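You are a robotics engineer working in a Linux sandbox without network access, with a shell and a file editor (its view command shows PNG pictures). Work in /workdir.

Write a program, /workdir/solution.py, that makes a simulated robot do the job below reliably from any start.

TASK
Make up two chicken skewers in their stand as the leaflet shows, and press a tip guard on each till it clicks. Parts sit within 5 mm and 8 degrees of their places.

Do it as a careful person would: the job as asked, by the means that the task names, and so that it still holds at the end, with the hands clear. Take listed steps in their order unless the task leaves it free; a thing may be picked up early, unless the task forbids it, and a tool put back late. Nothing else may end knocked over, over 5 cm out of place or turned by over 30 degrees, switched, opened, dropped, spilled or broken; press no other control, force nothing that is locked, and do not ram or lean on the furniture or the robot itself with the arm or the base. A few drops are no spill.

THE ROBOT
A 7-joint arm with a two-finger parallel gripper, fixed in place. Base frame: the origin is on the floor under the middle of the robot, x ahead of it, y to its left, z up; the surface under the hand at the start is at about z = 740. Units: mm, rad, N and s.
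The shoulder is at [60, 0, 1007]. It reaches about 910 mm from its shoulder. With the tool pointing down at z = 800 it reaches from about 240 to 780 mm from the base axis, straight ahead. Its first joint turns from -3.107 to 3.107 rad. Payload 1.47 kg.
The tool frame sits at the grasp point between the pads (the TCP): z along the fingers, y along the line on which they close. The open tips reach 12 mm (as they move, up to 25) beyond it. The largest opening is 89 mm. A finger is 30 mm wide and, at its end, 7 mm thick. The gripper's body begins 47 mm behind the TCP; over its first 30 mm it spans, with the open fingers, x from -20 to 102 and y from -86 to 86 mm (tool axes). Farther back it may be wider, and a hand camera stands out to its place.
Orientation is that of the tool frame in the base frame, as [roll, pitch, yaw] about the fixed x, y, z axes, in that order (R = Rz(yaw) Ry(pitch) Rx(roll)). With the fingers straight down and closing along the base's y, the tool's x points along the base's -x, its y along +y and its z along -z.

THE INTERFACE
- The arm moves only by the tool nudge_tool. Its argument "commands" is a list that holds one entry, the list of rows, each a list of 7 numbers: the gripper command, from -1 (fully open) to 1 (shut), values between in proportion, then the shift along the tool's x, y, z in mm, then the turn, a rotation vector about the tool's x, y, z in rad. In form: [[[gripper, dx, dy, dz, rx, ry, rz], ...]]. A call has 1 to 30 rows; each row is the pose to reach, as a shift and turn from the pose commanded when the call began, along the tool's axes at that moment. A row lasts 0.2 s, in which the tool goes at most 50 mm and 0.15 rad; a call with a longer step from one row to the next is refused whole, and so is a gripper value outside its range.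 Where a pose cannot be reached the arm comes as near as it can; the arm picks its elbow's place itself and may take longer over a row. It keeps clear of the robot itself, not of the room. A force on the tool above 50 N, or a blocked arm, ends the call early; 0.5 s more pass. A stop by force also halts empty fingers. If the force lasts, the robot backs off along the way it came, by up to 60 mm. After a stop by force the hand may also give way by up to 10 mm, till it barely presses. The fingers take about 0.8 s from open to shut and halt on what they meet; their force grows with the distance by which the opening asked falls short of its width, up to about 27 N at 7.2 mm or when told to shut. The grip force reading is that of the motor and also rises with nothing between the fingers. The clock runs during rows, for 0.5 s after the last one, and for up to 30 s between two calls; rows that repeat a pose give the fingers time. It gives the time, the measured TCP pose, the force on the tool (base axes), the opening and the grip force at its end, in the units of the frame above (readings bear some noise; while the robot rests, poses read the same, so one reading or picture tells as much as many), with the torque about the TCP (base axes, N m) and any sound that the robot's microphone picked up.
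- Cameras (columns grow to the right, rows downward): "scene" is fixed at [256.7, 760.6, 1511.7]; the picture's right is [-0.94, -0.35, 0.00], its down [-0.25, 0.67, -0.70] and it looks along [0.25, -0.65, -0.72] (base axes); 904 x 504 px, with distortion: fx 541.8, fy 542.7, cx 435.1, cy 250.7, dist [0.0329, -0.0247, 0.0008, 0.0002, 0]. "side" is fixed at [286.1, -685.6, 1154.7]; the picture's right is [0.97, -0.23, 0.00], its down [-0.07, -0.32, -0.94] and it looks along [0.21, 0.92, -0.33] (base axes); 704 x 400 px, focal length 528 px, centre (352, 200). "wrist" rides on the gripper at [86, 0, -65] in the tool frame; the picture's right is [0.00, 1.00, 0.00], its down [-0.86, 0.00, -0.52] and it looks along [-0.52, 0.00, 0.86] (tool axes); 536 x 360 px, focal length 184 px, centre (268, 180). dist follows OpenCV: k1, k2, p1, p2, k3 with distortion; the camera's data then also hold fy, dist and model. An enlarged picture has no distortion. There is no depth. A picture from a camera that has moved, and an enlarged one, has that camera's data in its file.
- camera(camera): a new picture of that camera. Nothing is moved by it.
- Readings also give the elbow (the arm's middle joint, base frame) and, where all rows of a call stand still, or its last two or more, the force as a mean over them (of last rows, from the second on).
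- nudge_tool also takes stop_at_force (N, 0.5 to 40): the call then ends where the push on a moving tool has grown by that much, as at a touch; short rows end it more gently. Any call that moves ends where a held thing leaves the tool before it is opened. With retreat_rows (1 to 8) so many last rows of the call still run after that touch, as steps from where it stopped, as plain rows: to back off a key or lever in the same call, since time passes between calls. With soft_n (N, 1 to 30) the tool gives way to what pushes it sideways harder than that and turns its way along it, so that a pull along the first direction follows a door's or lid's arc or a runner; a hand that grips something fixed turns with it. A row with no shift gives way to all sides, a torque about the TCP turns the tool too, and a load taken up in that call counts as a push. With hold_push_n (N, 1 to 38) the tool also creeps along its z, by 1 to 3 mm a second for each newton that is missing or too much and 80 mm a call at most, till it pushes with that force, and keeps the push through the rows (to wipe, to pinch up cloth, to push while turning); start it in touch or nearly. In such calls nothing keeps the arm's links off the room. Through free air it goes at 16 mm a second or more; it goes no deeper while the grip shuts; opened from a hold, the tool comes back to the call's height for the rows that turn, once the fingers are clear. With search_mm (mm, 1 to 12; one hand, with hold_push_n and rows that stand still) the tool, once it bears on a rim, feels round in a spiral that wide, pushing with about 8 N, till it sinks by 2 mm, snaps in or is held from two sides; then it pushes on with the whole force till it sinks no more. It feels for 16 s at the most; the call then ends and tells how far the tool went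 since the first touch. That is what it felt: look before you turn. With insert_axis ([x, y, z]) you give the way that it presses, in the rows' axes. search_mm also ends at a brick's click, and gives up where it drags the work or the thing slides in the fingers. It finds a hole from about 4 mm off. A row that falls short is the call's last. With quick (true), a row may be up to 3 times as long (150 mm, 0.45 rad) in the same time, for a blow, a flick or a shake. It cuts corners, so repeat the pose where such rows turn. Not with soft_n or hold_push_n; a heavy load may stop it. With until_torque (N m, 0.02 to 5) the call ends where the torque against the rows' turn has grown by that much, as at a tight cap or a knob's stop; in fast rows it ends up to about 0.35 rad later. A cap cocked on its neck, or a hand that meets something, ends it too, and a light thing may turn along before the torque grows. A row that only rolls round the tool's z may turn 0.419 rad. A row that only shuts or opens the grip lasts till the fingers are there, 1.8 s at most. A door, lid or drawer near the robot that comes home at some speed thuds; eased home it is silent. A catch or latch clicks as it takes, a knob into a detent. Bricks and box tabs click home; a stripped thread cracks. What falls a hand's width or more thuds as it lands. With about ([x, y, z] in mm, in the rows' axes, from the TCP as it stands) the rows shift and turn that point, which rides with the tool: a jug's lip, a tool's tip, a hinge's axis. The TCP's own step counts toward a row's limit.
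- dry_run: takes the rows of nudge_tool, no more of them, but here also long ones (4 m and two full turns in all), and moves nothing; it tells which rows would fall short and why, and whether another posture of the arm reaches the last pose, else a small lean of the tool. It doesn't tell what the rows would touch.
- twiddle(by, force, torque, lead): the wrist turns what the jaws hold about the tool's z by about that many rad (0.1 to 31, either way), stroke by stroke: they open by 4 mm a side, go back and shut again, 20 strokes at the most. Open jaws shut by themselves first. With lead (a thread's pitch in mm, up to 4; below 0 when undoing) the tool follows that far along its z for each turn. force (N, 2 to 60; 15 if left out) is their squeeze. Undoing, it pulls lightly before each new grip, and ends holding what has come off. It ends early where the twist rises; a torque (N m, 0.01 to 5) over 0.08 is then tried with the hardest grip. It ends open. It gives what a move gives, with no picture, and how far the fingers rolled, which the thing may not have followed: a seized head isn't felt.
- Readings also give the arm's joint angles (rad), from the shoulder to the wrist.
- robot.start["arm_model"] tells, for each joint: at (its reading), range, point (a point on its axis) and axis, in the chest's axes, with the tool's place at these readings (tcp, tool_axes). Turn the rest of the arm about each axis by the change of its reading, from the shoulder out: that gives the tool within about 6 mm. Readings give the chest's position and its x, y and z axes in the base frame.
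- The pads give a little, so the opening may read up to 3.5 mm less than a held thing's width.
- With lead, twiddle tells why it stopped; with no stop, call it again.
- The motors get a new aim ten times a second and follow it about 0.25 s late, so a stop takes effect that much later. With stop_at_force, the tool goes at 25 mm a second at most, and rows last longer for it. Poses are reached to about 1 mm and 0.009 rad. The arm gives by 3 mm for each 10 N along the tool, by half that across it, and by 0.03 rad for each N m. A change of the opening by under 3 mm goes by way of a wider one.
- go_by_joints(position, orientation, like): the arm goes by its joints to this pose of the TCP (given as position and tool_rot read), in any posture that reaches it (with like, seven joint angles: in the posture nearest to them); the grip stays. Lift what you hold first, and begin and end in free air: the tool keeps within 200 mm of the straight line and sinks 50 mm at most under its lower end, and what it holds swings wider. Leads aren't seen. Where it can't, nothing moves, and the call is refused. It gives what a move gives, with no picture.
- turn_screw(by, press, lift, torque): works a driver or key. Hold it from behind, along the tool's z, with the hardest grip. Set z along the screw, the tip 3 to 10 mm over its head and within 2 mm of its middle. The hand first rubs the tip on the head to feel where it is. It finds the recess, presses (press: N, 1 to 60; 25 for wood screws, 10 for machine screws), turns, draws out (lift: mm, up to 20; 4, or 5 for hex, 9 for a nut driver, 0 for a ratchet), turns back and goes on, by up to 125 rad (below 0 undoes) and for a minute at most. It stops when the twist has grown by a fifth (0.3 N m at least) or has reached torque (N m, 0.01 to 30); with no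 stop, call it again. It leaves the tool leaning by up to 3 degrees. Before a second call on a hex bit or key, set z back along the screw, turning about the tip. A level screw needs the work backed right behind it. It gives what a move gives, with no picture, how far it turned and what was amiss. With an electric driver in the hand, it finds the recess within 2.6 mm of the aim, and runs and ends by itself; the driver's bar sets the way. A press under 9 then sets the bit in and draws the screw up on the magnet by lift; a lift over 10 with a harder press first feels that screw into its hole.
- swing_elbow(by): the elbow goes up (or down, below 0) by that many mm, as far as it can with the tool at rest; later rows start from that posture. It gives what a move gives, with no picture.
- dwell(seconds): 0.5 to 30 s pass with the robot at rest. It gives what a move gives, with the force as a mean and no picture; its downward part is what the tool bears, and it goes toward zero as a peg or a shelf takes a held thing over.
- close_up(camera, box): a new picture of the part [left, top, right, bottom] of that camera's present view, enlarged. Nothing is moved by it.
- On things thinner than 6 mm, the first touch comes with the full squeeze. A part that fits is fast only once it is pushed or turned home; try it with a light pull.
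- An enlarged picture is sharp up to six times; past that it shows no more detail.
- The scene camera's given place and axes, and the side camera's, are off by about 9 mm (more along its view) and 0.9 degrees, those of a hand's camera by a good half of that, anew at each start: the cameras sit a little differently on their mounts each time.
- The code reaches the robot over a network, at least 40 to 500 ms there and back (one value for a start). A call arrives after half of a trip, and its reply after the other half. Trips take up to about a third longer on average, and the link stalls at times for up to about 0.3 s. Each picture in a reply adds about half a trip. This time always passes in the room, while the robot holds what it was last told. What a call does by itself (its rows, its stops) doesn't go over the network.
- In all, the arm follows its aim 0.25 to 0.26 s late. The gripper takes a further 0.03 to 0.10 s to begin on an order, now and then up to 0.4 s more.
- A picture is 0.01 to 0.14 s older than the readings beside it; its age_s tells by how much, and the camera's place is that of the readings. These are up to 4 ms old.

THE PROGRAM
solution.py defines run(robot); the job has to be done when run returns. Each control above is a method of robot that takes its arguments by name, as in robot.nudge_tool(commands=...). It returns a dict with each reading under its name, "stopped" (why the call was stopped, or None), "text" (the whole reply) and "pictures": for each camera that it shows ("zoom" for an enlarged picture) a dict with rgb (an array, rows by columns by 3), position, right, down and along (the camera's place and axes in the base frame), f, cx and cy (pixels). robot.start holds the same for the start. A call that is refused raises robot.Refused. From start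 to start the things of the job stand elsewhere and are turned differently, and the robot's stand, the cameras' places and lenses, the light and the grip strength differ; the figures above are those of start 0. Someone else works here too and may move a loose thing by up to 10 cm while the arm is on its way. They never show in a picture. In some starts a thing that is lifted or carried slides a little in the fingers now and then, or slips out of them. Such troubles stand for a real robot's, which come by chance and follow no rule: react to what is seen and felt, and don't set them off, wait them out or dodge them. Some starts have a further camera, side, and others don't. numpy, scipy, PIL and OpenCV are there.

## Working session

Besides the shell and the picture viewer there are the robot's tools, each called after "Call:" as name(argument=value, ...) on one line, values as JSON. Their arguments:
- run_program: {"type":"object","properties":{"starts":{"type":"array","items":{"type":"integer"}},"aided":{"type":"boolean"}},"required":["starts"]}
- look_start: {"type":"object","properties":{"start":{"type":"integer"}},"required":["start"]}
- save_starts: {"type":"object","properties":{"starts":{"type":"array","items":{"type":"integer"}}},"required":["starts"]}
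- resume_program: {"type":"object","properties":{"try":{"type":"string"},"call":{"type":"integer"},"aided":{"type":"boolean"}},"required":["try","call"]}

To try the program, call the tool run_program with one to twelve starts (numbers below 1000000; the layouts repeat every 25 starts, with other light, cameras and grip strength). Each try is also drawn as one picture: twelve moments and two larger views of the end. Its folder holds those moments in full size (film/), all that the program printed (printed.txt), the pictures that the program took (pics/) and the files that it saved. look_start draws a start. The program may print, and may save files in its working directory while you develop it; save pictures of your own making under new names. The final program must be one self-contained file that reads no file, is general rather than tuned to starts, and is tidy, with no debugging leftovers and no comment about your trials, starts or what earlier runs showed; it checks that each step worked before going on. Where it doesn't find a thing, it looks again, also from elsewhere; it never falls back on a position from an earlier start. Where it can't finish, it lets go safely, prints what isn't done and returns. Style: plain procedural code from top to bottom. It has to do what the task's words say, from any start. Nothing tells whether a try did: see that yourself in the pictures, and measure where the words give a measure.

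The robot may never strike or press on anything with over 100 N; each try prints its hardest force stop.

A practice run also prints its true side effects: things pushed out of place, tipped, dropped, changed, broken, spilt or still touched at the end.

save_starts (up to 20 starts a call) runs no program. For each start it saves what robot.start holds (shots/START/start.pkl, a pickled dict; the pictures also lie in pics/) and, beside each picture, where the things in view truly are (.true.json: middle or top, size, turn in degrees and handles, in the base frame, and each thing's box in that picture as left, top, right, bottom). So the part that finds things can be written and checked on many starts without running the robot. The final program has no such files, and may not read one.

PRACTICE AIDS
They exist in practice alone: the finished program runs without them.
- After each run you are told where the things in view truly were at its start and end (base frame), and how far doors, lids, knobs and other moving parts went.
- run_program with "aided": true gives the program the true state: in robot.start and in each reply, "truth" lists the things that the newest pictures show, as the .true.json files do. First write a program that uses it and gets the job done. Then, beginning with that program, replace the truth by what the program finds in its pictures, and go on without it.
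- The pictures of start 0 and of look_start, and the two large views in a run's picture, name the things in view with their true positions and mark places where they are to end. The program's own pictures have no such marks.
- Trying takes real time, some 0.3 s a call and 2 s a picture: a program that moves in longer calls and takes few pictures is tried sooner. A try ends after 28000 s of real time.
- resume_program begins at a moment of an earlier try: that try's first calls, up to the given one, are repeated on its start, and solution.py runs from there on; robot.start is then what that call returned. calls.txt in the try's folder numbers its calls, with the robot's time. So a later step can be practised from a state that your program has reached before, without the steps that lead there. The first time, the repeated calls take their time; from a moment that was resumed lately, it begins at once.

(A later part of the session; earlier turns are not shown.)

Call:
run_program(starts=[101,103,107,114,102,105,106,108,109,110], aided=true)

```text
start 101: the program ran to its end; ended at 1105 s after 666 calls; force stops 0; side effects: none; picture: runs/020_start101/film.png
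truly, at the start (base frame, mm): steel skewer middle [474.0, 291.0, 771.0], turned -45.0 degrees; chicken cube middle [303.0, 643.0, 766.0], turned -67.0 degrees; green pepper ring middle [515.0, 442.0, 763.0], turned 85.0 degrees; chicken cube middle [58.0, 522.0, 766.0], turned 131.0 degrees; cherry tomato middle [342.0, 569.0, 766.0], turned -169.0 degrees; chicken cube middle [-15.0, 605.0, 766.0], turned 172.0 degrees; steel skewer middle [517.0, 248.0, 771.0], turned -45.0 degrees; chicken cube middle [176.0, 354.0, 755.0], turned -139.0 degrees; green pepper ring middle [389.0, 512.0, 763.0], turned 65.0 degrees; chicken cube middle [57.0, 772.0, 770.0], turned -52.0 degrees; cherry tomato middle [273.0, 376.0, 766.0], turned 123.0 degrees; chicken cube middle [112.0, 616.0, 770.0], turned 108.0 degrees; tip guard middle [462.0, 496.0, 763.0], turned -22.0 degrees; tip guard middle [208.0, 460.0, 763.0], turned -60.0 degrees; skewer stand middle [269.0, 537.0, 771.0], turned -45.0 degrees; long green board middle [255.0, 523.0, 756.0], turned -45.0 degrees
truly, at the end (base frame, mm): steel skewer middle [237.0, 570.0, 857.0], turned -60.0 degrees; chicken cube middle [300.0, 505.0, 873.0], turned 40.0 degrees; green pepper ring middle [302.0, 506.0, 852.0], turned -175.0 degrees; chicken cube middle [237.0, 570.0, 831.0], turned -45.0 degrees; cherry tomato middle [238.0, 570.0, 897.0], turned -46.0 degrees; chicken cube middle [302.0, 506.0, 922.0], turned 90.0 degrees; steel skewer middle [301.0, 506.0, 857.0], turned 52.0 degrees; chicken cube middle [238.0, 570.0, 922.0], turned -125.0 degrees; green pepper ring middle [236.0, 569.0, 852.0], turned -101.0 degrees; chicken cube middle [301.0, 507.0, 831.0], turned -10.0 degrees; cherry tomato middle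 [300.0, 507.0, 897.0], turned -66.0 degrees; chicken cube middle [237.0, 571.0, 873.0], turned 7.0 degrees; tip guard middle [301.0, 506.0, 951.0], turned 76.0 degrees; tip guard middle [237.0, 570.0, 951.0], turned 167.0 degrees; steel vegetable tray middle [417.0, 403.0, 760.0], turned -45.0 degrees; skewer stand middle [269.0, 537.0, 771.0], turned -45.0 degrees
solution.py:891: UserWarning: Gimbal lock detected. Setting third angle to zero since it is not possible to uniquely determine all angles.
  if not travel(job, way.high, way.axes, way.joints):
Both skewers are made up and both tip guards have clicked.

start 103: the program ran to its end; ended at 1037 s after 647 calls; force stops 0; side effects: none; picture: runs/020_start103/film.png
truly, at the start (base frame, mm): steel skewer middle [510.0, 255.0, 771.0], turned -45.0 degrees; chicken cube middle [258.0, 412.0, 766.0], turned 98.0 degrees; green pepper ring middle [335.0, 239.0, 763.0], turned -16.0 degrees; chicken cube middle [365.0, 543.0, 766.0], turned 87.0 degrees; cherry tomato middle [285.0, 368.0, 766.0], turned -133.0 degrees; chicken cube middle [53.0, 476.0, 755.0], turned -142.0 degrees; steel skewer middle [552.0, 213.0, 771.0], turned -45.0 degrees; chicken cube middle [214.0, 479.0, 766.0], turned -177.0 degrees; green pepper ring middle [552.0, 416.0, 763.0], turned 71.0 degrees; chicken cube middle [163.0, 619.0, 770.0], turned 84.0 degrees; cherry tomato middle [274.0, 311.0, 766.0], turned 72.0 degrees; chicken cube middle [322.0, 593.0, 766.0], turned 116.0 degrees; tip guard middle [146.0, 405.0, 749.0], turned 21.0 degrees; tip guard middle [593.0, 349.0, 763.0], turned -144.0 degrees; steel vegetable tray middle [453.0, 368.0, 760.0], turned -45.0 degrees
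truly, at the end (base frame, mm): steel skewer middle [272.0, 534.0, 857.0], turned -90.0 degrees; chicken cube middle [272.0, 534.0, 873.0], turned 5.0 degrees; green pepper ring middle [335.0, 470.0, 852.0], turned 0.0 degrees; chicken cube middle [272.0, 535.0, 922.0], turned 55.0 degrees; cherry tomato middle [272.0, 533.0, 897.0], turned -67.0 degrees; chicken cube middle [337.0, 469.0, 873.0], turned -140.0 degrees; steel skewer middle [336.0, 470.0, 857.0], turned 51.0 degrees; chicken cube middle [273.0, 534.0, 831.0], turned 135.0 degrees; green pepper ring middle [273.0, 533.0, 852.0], turned -14.0 degrees; chicken cube middle [337.0, 471.0, 831.0], turned -100.0 degrees; cherry tomato middle [337.0, 470.0, 897.0], turned -66.0 degrees; chicken cube middle [336.0, 470.0, 922.0], turned 90.0 degrees; tip guard middle [336.0, 470.0, 951.0], turned 128.0 degrees; tip guard middle [272.0, 534.0, 951.0], turned 146.0 degrees; steel vegetable tray middle [453.0, 368.0, 760.0], turned -45.0 degrees; skewer stand middle [304.0, 502.0, 771.0], turned -45.0 degrees
solution.py:891: UserWarning: Gimbal lock detected. Setting third angle to zero since it is not possible to uniquely determine all angles.
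  if not travel(job, way.high, way.axes, way.joints):
Both skewers are made up and both tip guards have clicked.

start 107: the program ran to its end; ended at 879 s after 568 calls; force stops 0; side effects: none; picture: runs/020_start107/film.png
truly, at the start (base frame, mm): steel skewer middle [474.0, 291.0, 771.0], turned -45.0 degrees; chicken cube middle [127.0, 638.0, 770.0], turned 6.0 degrees; green pepper ring middle [341.0, 247.0, 763.0], turned 126.0 degrees; chicken cube middle [221.0, 430.0, 766.0], turned -112.0 degrees; cherry tomato middle [353.0, 398.0, 770.0], turned -122.0 degrees; chicken cube middle [103.0, 725.0, 770.0], turned 43.0 degrees; steel skewer middle [517.0, 248.0, 771.0], turned -45.0 degrees; chicken cube middle [276.0, 627.0, 766.0], turned 132.0 degrees; green pepper ring middle [170.0, 539.0, 763.0], turned 154.0 degrees; chicken cube middle [115.0, 476.0, 766.0], turned 121.0 degrees; cherry tomato middle [415.0, 482.0, 770.0], turned 150.0 degrees; chicken cube middle [6.0, 562.0, 766.0], turned -62.0 degrees; tip guard middle [569.0, 250.0, 763.0], turned -26.0 degrees; tip guard middle [235.0, 473.0, 763.0], turned -44.0 degrees; steel vegetable tray middle [417.0, 403.0, 760.0], turned -45.0 degrees; skewer stand middle [269.0, 537.0, 771.0], turned -45.0 degrees
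truly, at the end (base frame, mm): steel skewer middle [237.0, 569.0, 857.0], turned -90.0 degrees; chicken cube middle [236.0, 570.0, 831.0], turned -45.0 degrees; green pepper ring middle [300.0, 505.0, 852.0], turned -1.0 degrees; chicken cube middle [237.0, 568.0, 873.0], turned 7.0 degrees; cherry tomato middle [300.0, 507.0, 897.0], turned -60.0 degrees; chicken cube middle [302.0, 505.0, 873.0], turned 40.0 degrees; steel skewer middle [301.0, 506.0, 857.0], turned 50.0 degrees; chicken cube middle [302.0, 506.0, 922.0], turned 90.0 degrees; green pepper ring middle [237.0, 568.0, 852.0], turned 152.0 degrees; chicken cube middle [301.0, 506.0, 831.0], turned -9.0 degrees; cherry tomato middle [236.0, 570.0, 897.0], turned 85.0 degrees; chicken cube middle [237.0, 569.0, 922.0], turned 55.0 degrees; tip guard middle [301.0, 506.0, 951.0], turned -161.0 degrees; tip guard middle [237.0, 569.0, 951.0], turned 38.0 degrees; steel vegetable tray middle [417.0, 403.0, 760.0], turned -45.0 degrees; skewer stand middle [269.0, 537.0, 771.0], turned -45.0 degrees
Both skewers are made up and both tip guards have clicked.

start 114: the program ran to its end; ended at 1067 s after 579 calls; force stops 0; side effects: none; picture: runs/020_start114/film.png
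truly, at the start (base frame, mm): steel skewer middle [474.0, 291.0, 771.0], turned -45.0 degrees; chicken cube middle [166.0, 600.0, 766.0], turned -142.0 degrees; green pepper ring middle [291.0, 339.0, 763.0], turned -165.0 degrees; chicken cube middle [288.0, 428.0, 766.0], turned 39.0 degrees; cherry tomato middle [277.0, 656.0, 766.0], turned -172.0 degrees; chicken cube middle [-11.0, 610.0, 766.0], turned -143.0 degrees; steel skewer middle [517.0, 248.0, 771.0], turned -45.0 degrees; chicken cube middle [72.0, 557.0, 766.0], turned -49.0 degrees; green pepper ring middle [289.0, 258.0, 749.0], turned -66.0 degrees; chicken cube middle [151.0, 528.0, 766.0], turned 86.0 degrees; cherry tomato middle [562.0, 212.0, 766.0], turned 11.0 degrees; chicken cube middle [311.0, 611.0, 766.0], turned 48.0 degrees; tip guard middle [512.0, 127.0, 749.0], turned -86.0 degrees; tip guard middle [368.0, 565.0, 763.0], turned -25.0 degrees; skewer stand middle [269.0, 537.0, 771.0], turned -45.0 degrees; long green board middle [255.0, 523.0, 756.0], turned -45.0 degrees
truly, at the end (base frame, mm): steel skewer middle [237.0, 569.0, 857.0], turned -3.0 degrees; chicken cube middle [236.0, 571.0, 873.0], turned -85.0 degrees; green pepper ring middle [237.0, 569.0, 852.0], turned -58.0 degrees; chicken cube middle [301.0, 507.0, 873.0], turned 40.0 degrees; cherry tomato middle [237.0, 569.0, 897.0], turned 78.0 degrees; chicken cube middle [300.0, 506.0, 922.0], turned 90.0 degrees; steel skewer middle [301.0, 506.0, 857.0], turned -70.0 degrees; chicken cube middle [237.0, 571.0, 922.0], turned 55.0 degrees; green pepper ring middle [300.0, 505.0, 852.0], turned 39.0 degrees; chicken cube middle [301.0, 506.0, 831.0], turned -100.0 degrees; cherry tomato middle [302.0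, 505.0, 897.0], turned 42.0 degrees; chicken cube middle [237.0, 568.0, 831.0], turned -44.0 degrees; tip guard middle [301.0, 506.0, 951.0], turned 114.0 degrees; tip guard middle [237.0, 569.0, 951.0], turned -137.0 degrees; steel vegetable tray middle [417.0, 403.0, 760.0], turned -45.0 degrees; skewer stand middle [269.0, 537.0, 771.0], turned -45.0 degrees
Both skewers are made up and both tip guards have clicked.

start 102: the program ran to its end; ended at 850 s after 509 calls; force stops 0; side effects: none; picture: runs/020_start102/film.png
truly, at the start (base frame, mm): steel skewer middle [441.0, -30.0, 771.0], turned -90.0 degrees; chicken cube middle [450.0, 452.0, 770.0], turned 171.0 degrees; green pepper ring middle [307.0, 155.0, 763.0], turned -40.0 degrees; chicken cube middle [542.0, 246.0, 766.0], turned -118.0 degrees; cherry tomato middle [313.0, 233.0, 766.0], turned 86.0 degrees; chicken cube middle [335.0, 366.0, 766.0], turned -34.0 degrees; steel skewer middle [441.0, -90.0, 771.0], turned -90.0 degrees; chicken cube middle [558.0, 357.0, 766.0], turned -53.0 degrees; green pepper ring middle [583.0, 94.0, 763.0], turned -137.0 degrees; chicken cube middle [334.0, 441.0, 766.0], turned 24.0 degrees; cherry tomato middle [368.0, 311.0, 766.0], turned -84.0 degrees; chicken cube middle [302.0, 517.0, 766.0], turned -151.0 degrees; tip guard middle [410.0, 285.0, 763.0], turned 9.0 degrees; tip guard middle [561.0, 193.0, 763.0], turned -107.0 degrees; skewer stand middle [470.0, 290.0, 771.0], turned -90.0 degrees; steel vegetable tray middle [480.0, 90.0, 760.0], turned -90.0 degrees
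truly, at the end (base frame, mm): steel skewer middle [470.0, 335.0, 857.0], turned 30.0 degrees; chicken cube middle [470.0, 334.0, 873.0], turned -40.0 degrees; green pepper ring middle [470.0, 246.0, 852.0], turned -55.0 degrees; chicken cube middle [470.0, 335.0, 831.0], turned -91.0 degrees; cherry tomato middle [470.0, 246.0, 897.0], turned 93.0 degrees; chicken cube middle [469.0, 245.0, 873.0], turned -5.0 degrees; steel skewer middle [470.0, 245.0, 857.0], turned -10.0 degrees; chicken cube middle [470.0, 245.0, 831.0], turned -55.0 degrees; green pepper ring middle [470.0, 335.0, 852.0], turned -174.0 degrees; chicken cube middle [470.0, 335.0, 922.0], turned 10.0 degrees; cherry tomato middle [471.0, 336.0, 897.0], turned 22.0 degrees; chicken cube middle [472.0, 245.0, 922.0], turned 45.0 degrees; tip guard middle [470.0, 245.0, 951.0], turned 126.0 degrees; tip guard middle [470.0, 335.0, 951.0], turned -103.0 degrees; steel vegetable tray middle [480.0, 90.0, 760.0], turned -90.0 degrees; skewer stand middle [470.0, 290.0, 771.0], turned -90.0 degrees
Both skewers are made up and both tip guards have clicked.

start 105: the program ran to its end; ended at 1087 s after 561 calls; force stops 0; side effects: none; picture: runs/020_start105/film.png
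truly, at the start (base frame, mm): steel skewer middle [591.0, -80.0, 771.0], turned -90.0 degrees; chicken cube middle [711.0, 201.0, 766.0], turned 158.0 degrees; green pepper ring middle [528.0, -217.0, 749.0], turned 64.0 degrees; chicken cube middle [551.0, 353.0, 766.0], turned -71.0 degrees; cherry tomato middle [508.0, 85.0, 766.0], turned 10.0 degrees; chicken cube middle [484.0, 411.0, 766.0], turned 35.0 degrees; steel skewer middle [591.0, -140.0, 771.0], turned -90.0 degrees; chicken cube middle [700.0, 336.0, 766.0], turned 47.0 degrees; green pepper ring middle [494.0, 191.0, 763.0], turned -61.0 degrees; chicken cube middle [467.0, 499.0, 766.0], turned 107.0 degrees; cherry tomato middle [501.0, 302.0, 766.0], turned 125.0 degrees; chicken cube middle [475.0, 596.0, 766.0], turned -50.0 degrees; tip guard middle [428.0, -49.0, 749.0], turned 146.0 degrees; tip guard middle [471.0, -21.0, 763.0], turned -22.0 degrees; long green board middle [600.0, 240.0, 756.0], turned -90.0 degrees; skewer stand middle [620.0, 240.0, 771.0], turned -90.0 degrees
truly, at the end (base frame, mm): steel skewer middle [620.0, 285.0, 857.0], turned -27.0 degrees; chicken cube middle [621.0, 286.0, 922.0], turned 10.0 degrees; green pepper ring middle [621.0, 196.0, 852.0], turned 96.0 degrees; chicken cube middle [620.0, 286.0, 873.0], turned -40.0 degrees; cherry tomato middle [620.0, 195.0, 897.0], turned 149.0 degrees; chicken cube middle [620.0, 195.0, 831.0], turned -56.0 degrees; steel skewer middle [620.0, 195.0, 857.0], turned -7.0 degrees; chicken cube middle [620.0, 287.0, 831.0], turned 90.0 degrees; green pepper ring middle [620.0, 286.0, 852.0], turned 143.0 degrees; chicken cube middle [620.0, 194.0, 873.0], turned -5.0 degrees; cherry tomato middle [621.0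, 285.0, 897.0], turned 30.0 degrees; chicken cube middle [620.0, 196.0, 922.0], turned 45.0 degrees; tip guard middle [620.0, 195.0, 951.0], turned -91.0 degrees; tip guard middle [620.0, 285.0, 951.0], turned 116.0 degrees; skewer stand middle [620.0, 240.0, 771.0], turned -90.0 degrees; long green board middle [600.0, 240.0, 756.0], turned -90.0 degrees
Both skewers are made up and both tip guards have clicked.

start 106: the program ran to its end; ended at 868 s after 598 calls; force stops 0; side effects: none; picture: runs/020_start106/film.png
truly, at the start (base frame, mm): steel skewer middle [441.0, -230.0, 771.0], turned -90.0 degrees; chicken cube middle [382.0, 128.0, 766.0], turned 161.0 degrees; green pepper ring middle [374.0, 24.0, 763.0], turned 69.0 degrees; chicken cube middle [306.0, 342.0, 766.0], turned 151.0 degrees; cherry tomato middle [570.0, -230.0, 766.0], turned 112.0 degrees; chicken cube middle [569.0, 113.0, 766.0], turned -57.0 degrees; steel skewer middle [441.0, -290.0, 771.0], turned -90.0 degrees; chicken cube middle [495.0, 210.0, 766.0], turned 179.0 degrees; green pepper ring middle [388.0, -112.0, 763.0], turned -79.0 degrees; chicken cube middle [394.0, 210.0, 766.0], turned 90.0 degrees; cherry tomato middle [570.0, -110.0, 767.0], turned 104.0 degrees; chicken cube middle [318.0, 283.0, 766.0], turned -44.0 degrees; tip guard middle [302.0, -196.0, 763.0], turned -103.0 degrees; tip guard middle [285.0, -137.0, 749.0], turned -55.0 degrees; skewer stand middle [470.0, 90.0, 771.0], turned -90.0 degrees; long green board middle [450.0, 90.0, 756.0], turned -90.0 degrees
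truly, at the end (base frame, mm): steel skewer middle [470.0, 135.0, 857.0], turned 32.0 degrees; chicken cube middle [469.0, 135.0, 873.0], turned -40.0 degrees; green pepper ring middle [470.0, 135.0, 852.0], turned -77.0 degrees; chicken cube middle [469.0, 46.0, 922.0], turned 45.0 degrees; cherry tomato middle [469.0, 45.0, 897.0], turned 34.0 degrees; chicken cube middle [471.0, 135.0, 831.0], turned -92.0 degrees; steel skewer middle [470.0, 45.0, 857.0], turned -6.0 degrees; chicken cube middle [470.0, 45.0, 831.0], turned -54.0 degrees; green pepper ring middle [470.0, 46.0, 852.0], turned 0.0 degrees; chicken cube middle [469.0, 45.0, 873.0], turned -5.0 degrees; cherry tomato middle [470.0, 134.0, 897.0], turned 48.0 degrees; chicken cube middle [469.0, 136.0, 922.0], turned 10.0 degrees; tip guard middle [470.0, 135.0, 951.0], turned 150.0 degrees; tip guard middle [470.0, 45.0, 951.0], turned -142.0 degrees; steel vegetable tray middle [480.0, -110.0, 760.0], turned -90.0 degrees; skewer stand middle [470.0, 90.0, 771.0], turned -90.0 degrees
Both skewers are made up and both tip guards have clicked.

start 108: the program ran to its end; ended at 1081 s after 695 calls; force stops 0; side effects: none; picture: runs/020_start108/film.png
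truly, at the start (base frame, mm): steel skewer middle [510.0, 255.0, 771.0], turned -45.0 degrees; chicken cube middle [410.0, 553.0, 766.0], turned 168.0 degrees; green pepper ring middle [268.0, 424.0, 763.0], turned 133.0 degrees; chicken cube middle [278.0, 617.0, 766.0], turned -137.0 degrees; cherry tomato middle [501.0, 478.0, 766.0], turned -46.0 degrees; chicken cube middle [8.0, 597.0, 766.0], turned 169.0 degrees; steel skewer middle [552.0, 213.0, 771.0], turned -45.0 degrees; chicken cube middle [90.0, 521.0, 766.0], turned -28.0 degrees; green pepper ring middle [378.0, 306.0, 763.0], turned -151.0 degrees; chicken cube middle [92.0, 737.0, 770.0], turned -52.0 degrees; cherry tomato middle [247.0, 347.0, 766.0], turned 60.0 degrees; chicken cube middle [136.0, 499.0, 766.0], turned -65.0 degrees; tip guard middle [380.0, 157.0, 749.0], turned 129.0 degrees; tip guard middle [175.0, 479.0, 763.0], turned -137.0 degrees; skewer stand middle [304.0, 502.0, 771.0], turned -45.0 degrees; long green board middle [290.0, 488.0, 756.0], turned -45.0 degrees
truly, at the end (base frame, mm): steel skewer middle [272.0, 534.0, 857.0], turned -105.0 degrees; chicken cube middle [271.0, 534.0, 831.0], turned -44.0 degrees; green pepper ring middle [271.0, 534.0, 852.0], turned 128.0 degrees; chicken cube middle [336.0, 469.0, 831.0], turned -10.0 degrees; cherry tomato middle [271.0, 534.0, 897.0], turned 67.0 degrees; chicken cube middle [337.0, 470.0, 922.0], turned 90.0 degrees; steel skewer middle [336.0, 470.0, 857.0], turned 54.0 degrees; chicken cube middle [335.0, 471.0, 873.0], turned 40.0 degrees; green pepper ring middle [335.0, 471.0, 852.0], turned -67.0 degrees; chicken cube middle [272.0, 533.0, 922.0], turned 55.0 degrees; cherry tomato middle [337.0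, 469.0, 897.0], turned 55.0 degrees; chicken cube middle [272.0, 533.0, 873.0], turned 5.0 degrees; tip guard middle [336.0, 471.0, 951.0], turned 35.0 degrees; tip guard middle [272.0, 534.0, 951.0], turned 3.0 degrees; skewer stand middle [304.0, 502.0, 771.0], turned -45.0 degrees; long green board middle [290.0, 488.0, 756.0], turned -45.0 degrees
Both skewers are made up and both tip guards have clicked.

start 109: the program ran to its end; ended at 847 s after 552 calls; force stops 0; side effects: none; picture: runs/020_start109/film.png
truly, at the start (base frame, mm): steel skewer middle [441.0, -80.0, 771.0], turned -90.0 degrees; chicken cube middle [576.0, 293.0, 766.0], turned 81.0 degrees; green pepper ring middle [449.0, -198.0, 763.0], turned -137.0 degrees; chicken cube middle [372.0, 81.0, 766.0], turned 150.0 degrees; cherry tomato middle [367.0, 2.0, 766.0], turned -155.0 degrees; chicken cube middle [397.0, 319.0, 766.0], turned -67.0 degrees; steel skewer middle [441.0, -140.0, 771.0], turned -90.0 degrees; chicken cube middle [383.0, 246.0, 766.0], turned 154.0 degrees; green pepper ring middle [350.0, 176.0, 763.0], turned -148.0 degrees; chicken cube middle [328.0, 565.0, 766.0], turned -40.0 degrees; cherry tomato middle [398.0, 176.0, 766.0], turned 179.0 degrees; chicken cube middle [307.0, 459.0, 766.0], turned -130.0 degrees; tip guard middle [284.0, -13.0, 749.0], turned 45.0 degrees; tip guard middle [328.0, 218.0, 763.0], turned 153.0 degrees; steel vegetable tray middle [480.0, 40.0, 760.0], turned -90.0 degrees; skewer stand middle [470.0, 240.0, 771.0], turned -90.0 degrees
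truly, at the end (base frame, mm): steel skewer middle [470.0, 285.0, 857.0], turned 31.0 degrees; chicken cube middle [470.0, 286.0, 831.0], turned 90.0 degrees; green pepper ring middle [470.0, 196.0, 852.0], turned -107.0 degrees; chicken cube middle [470.0, 194.0, 873.0], turned -5.0 degrees; cherry tomato middle [470.0, 196.0, 897.0], turned -66.0 degrees; chicken cube middle [469.0, 285.0, 873.0], turned -40.0 degrees; steel skewer middle [470.0, 195.0, 857.0], turned -6.0 degrees; chicken cube middle [470.0, 195.0, 831.0], turned -55.0 degrees; green pepper ring middle [470.0, 285.0, 852.0], turned 172.0 degrees; chicken cube middle [470.0, 195.0, 922.0], turned 45.0 degrees; cherry tomato middle [470.0, 286.0, 897.0], turned -103.0 degrees; chicken cube middle [469.0, 285.0, 922.0], turned 10.0 degrees; tip guard middle [470.0, 195.0, 951.0], turned 157.0 degrees; tip guard middle [470.0, 285.0, 951.0], turned -90.0 degrees; skewer stand middle [470.0, 240.0, 771.0], turned -90.0 degrees; long green board middle [450.0, 240.0, 756.0], turned -90.0 degrees
Both skewers are made up and both tip guards have clicked.

start 110: the program ran to its end; ended at 858 s after 515 calls; force stops 0; side effects: none; picture: runs/020_start110/film.png
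truly, at the start (base frame, mm): steel skewer middle [441.0, -230.0, 771.0], turned -90.0 degrees; chicken cube middle [569.0, 57.0, 766.0], turned 67.0 degrees; green pepper ring middle [407.0, -375.0, 752.0], turned -7.0 degrees; chicken cube middle [368.0, 31.0, 766.0], turned 164.0 degrees; cherry tomato middle [471.0, -94.0, 770.0], turned -166.0 degrees; chicken cube middle [312.0, 65.0, 766.0], turned -47.0 degrees; steel skewer middle [441.0, -290.0, 771.0], turned -90.0 degrees; chicken cube middle [391.0, 135.0, 766.0], turned -115.0 degrees; green pepper ring middle [362.0, -152.0, 763.0], turned 132.0 degrees; chicken cube middle [486.0, 406.0, 770.0], turned -97.0 degrees; cherry tomato middle [305.0, -79.0, 766.0], turned -12.0 degrees; chicken cube middle [315.0, 177.0, 766.0], turned 175.0 degrees; tip guard middle [287.0, -1.0, 749.0], turned 163.0 degrees; tip guard middle [366.0, -33.0, 763.0], turned -93.0 degrees; steel meat tray middle [450.0, 340.0, 760.0], turned -90.0 degrees; skewer stand middle [470.0, 90.0, 771.0], turned -90.0 degrees
truly, at the end (base frame, mm): steel skewer middle [470.0, 135.0, 857.0], turned -149.0 degrees; chicken cube middle [469.0, 135.0, 831.0], turned -90.0 degrees; green pepper ring middle [470.0, 44.0, 852.0], turned 130.0 degrees; chicken cube middle [471.0, 134.0, 873.0], turned -40.0 degrees; cherry tomato middle [471.0, 135.0, 897.0], turned 152.0 degrees; chicken cube middle [470.0, 45.0, 873.0], turned -5.0 degrees; steel skewer middle [470.0, 46.0, 857.0], turned -7.0 degrees; chicken cube middle [471.0, 46.0, 831.0], turned -55.0 degrees; green pepper ring middle [471.0, 135.0, 852.0], turned 114.0 degrees; chicken cube middle [471.0, 45.0, 922.0], turned 45.0 degrees; cherry tomato middle [471.0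, 45.0, 897.0], turned -174.0 degrees; chicken cube middle [471.0, 134.0, 922.0], turned 10.0 degrees; tip guard middle [470.0, 46.0, 951.0], turned -112.0 degrees; tip guard middle [470.0, 135.0, 951.0], turned 123.0 degrees; steel vegetable tray middle [480.0, -110.0, 760.0], turned -90.0 degrees; skewer stand middle [470.0, 90.0, 771.0], turned -90.0 degrees
Both skewers are made up and both tip guards have clicked.
```

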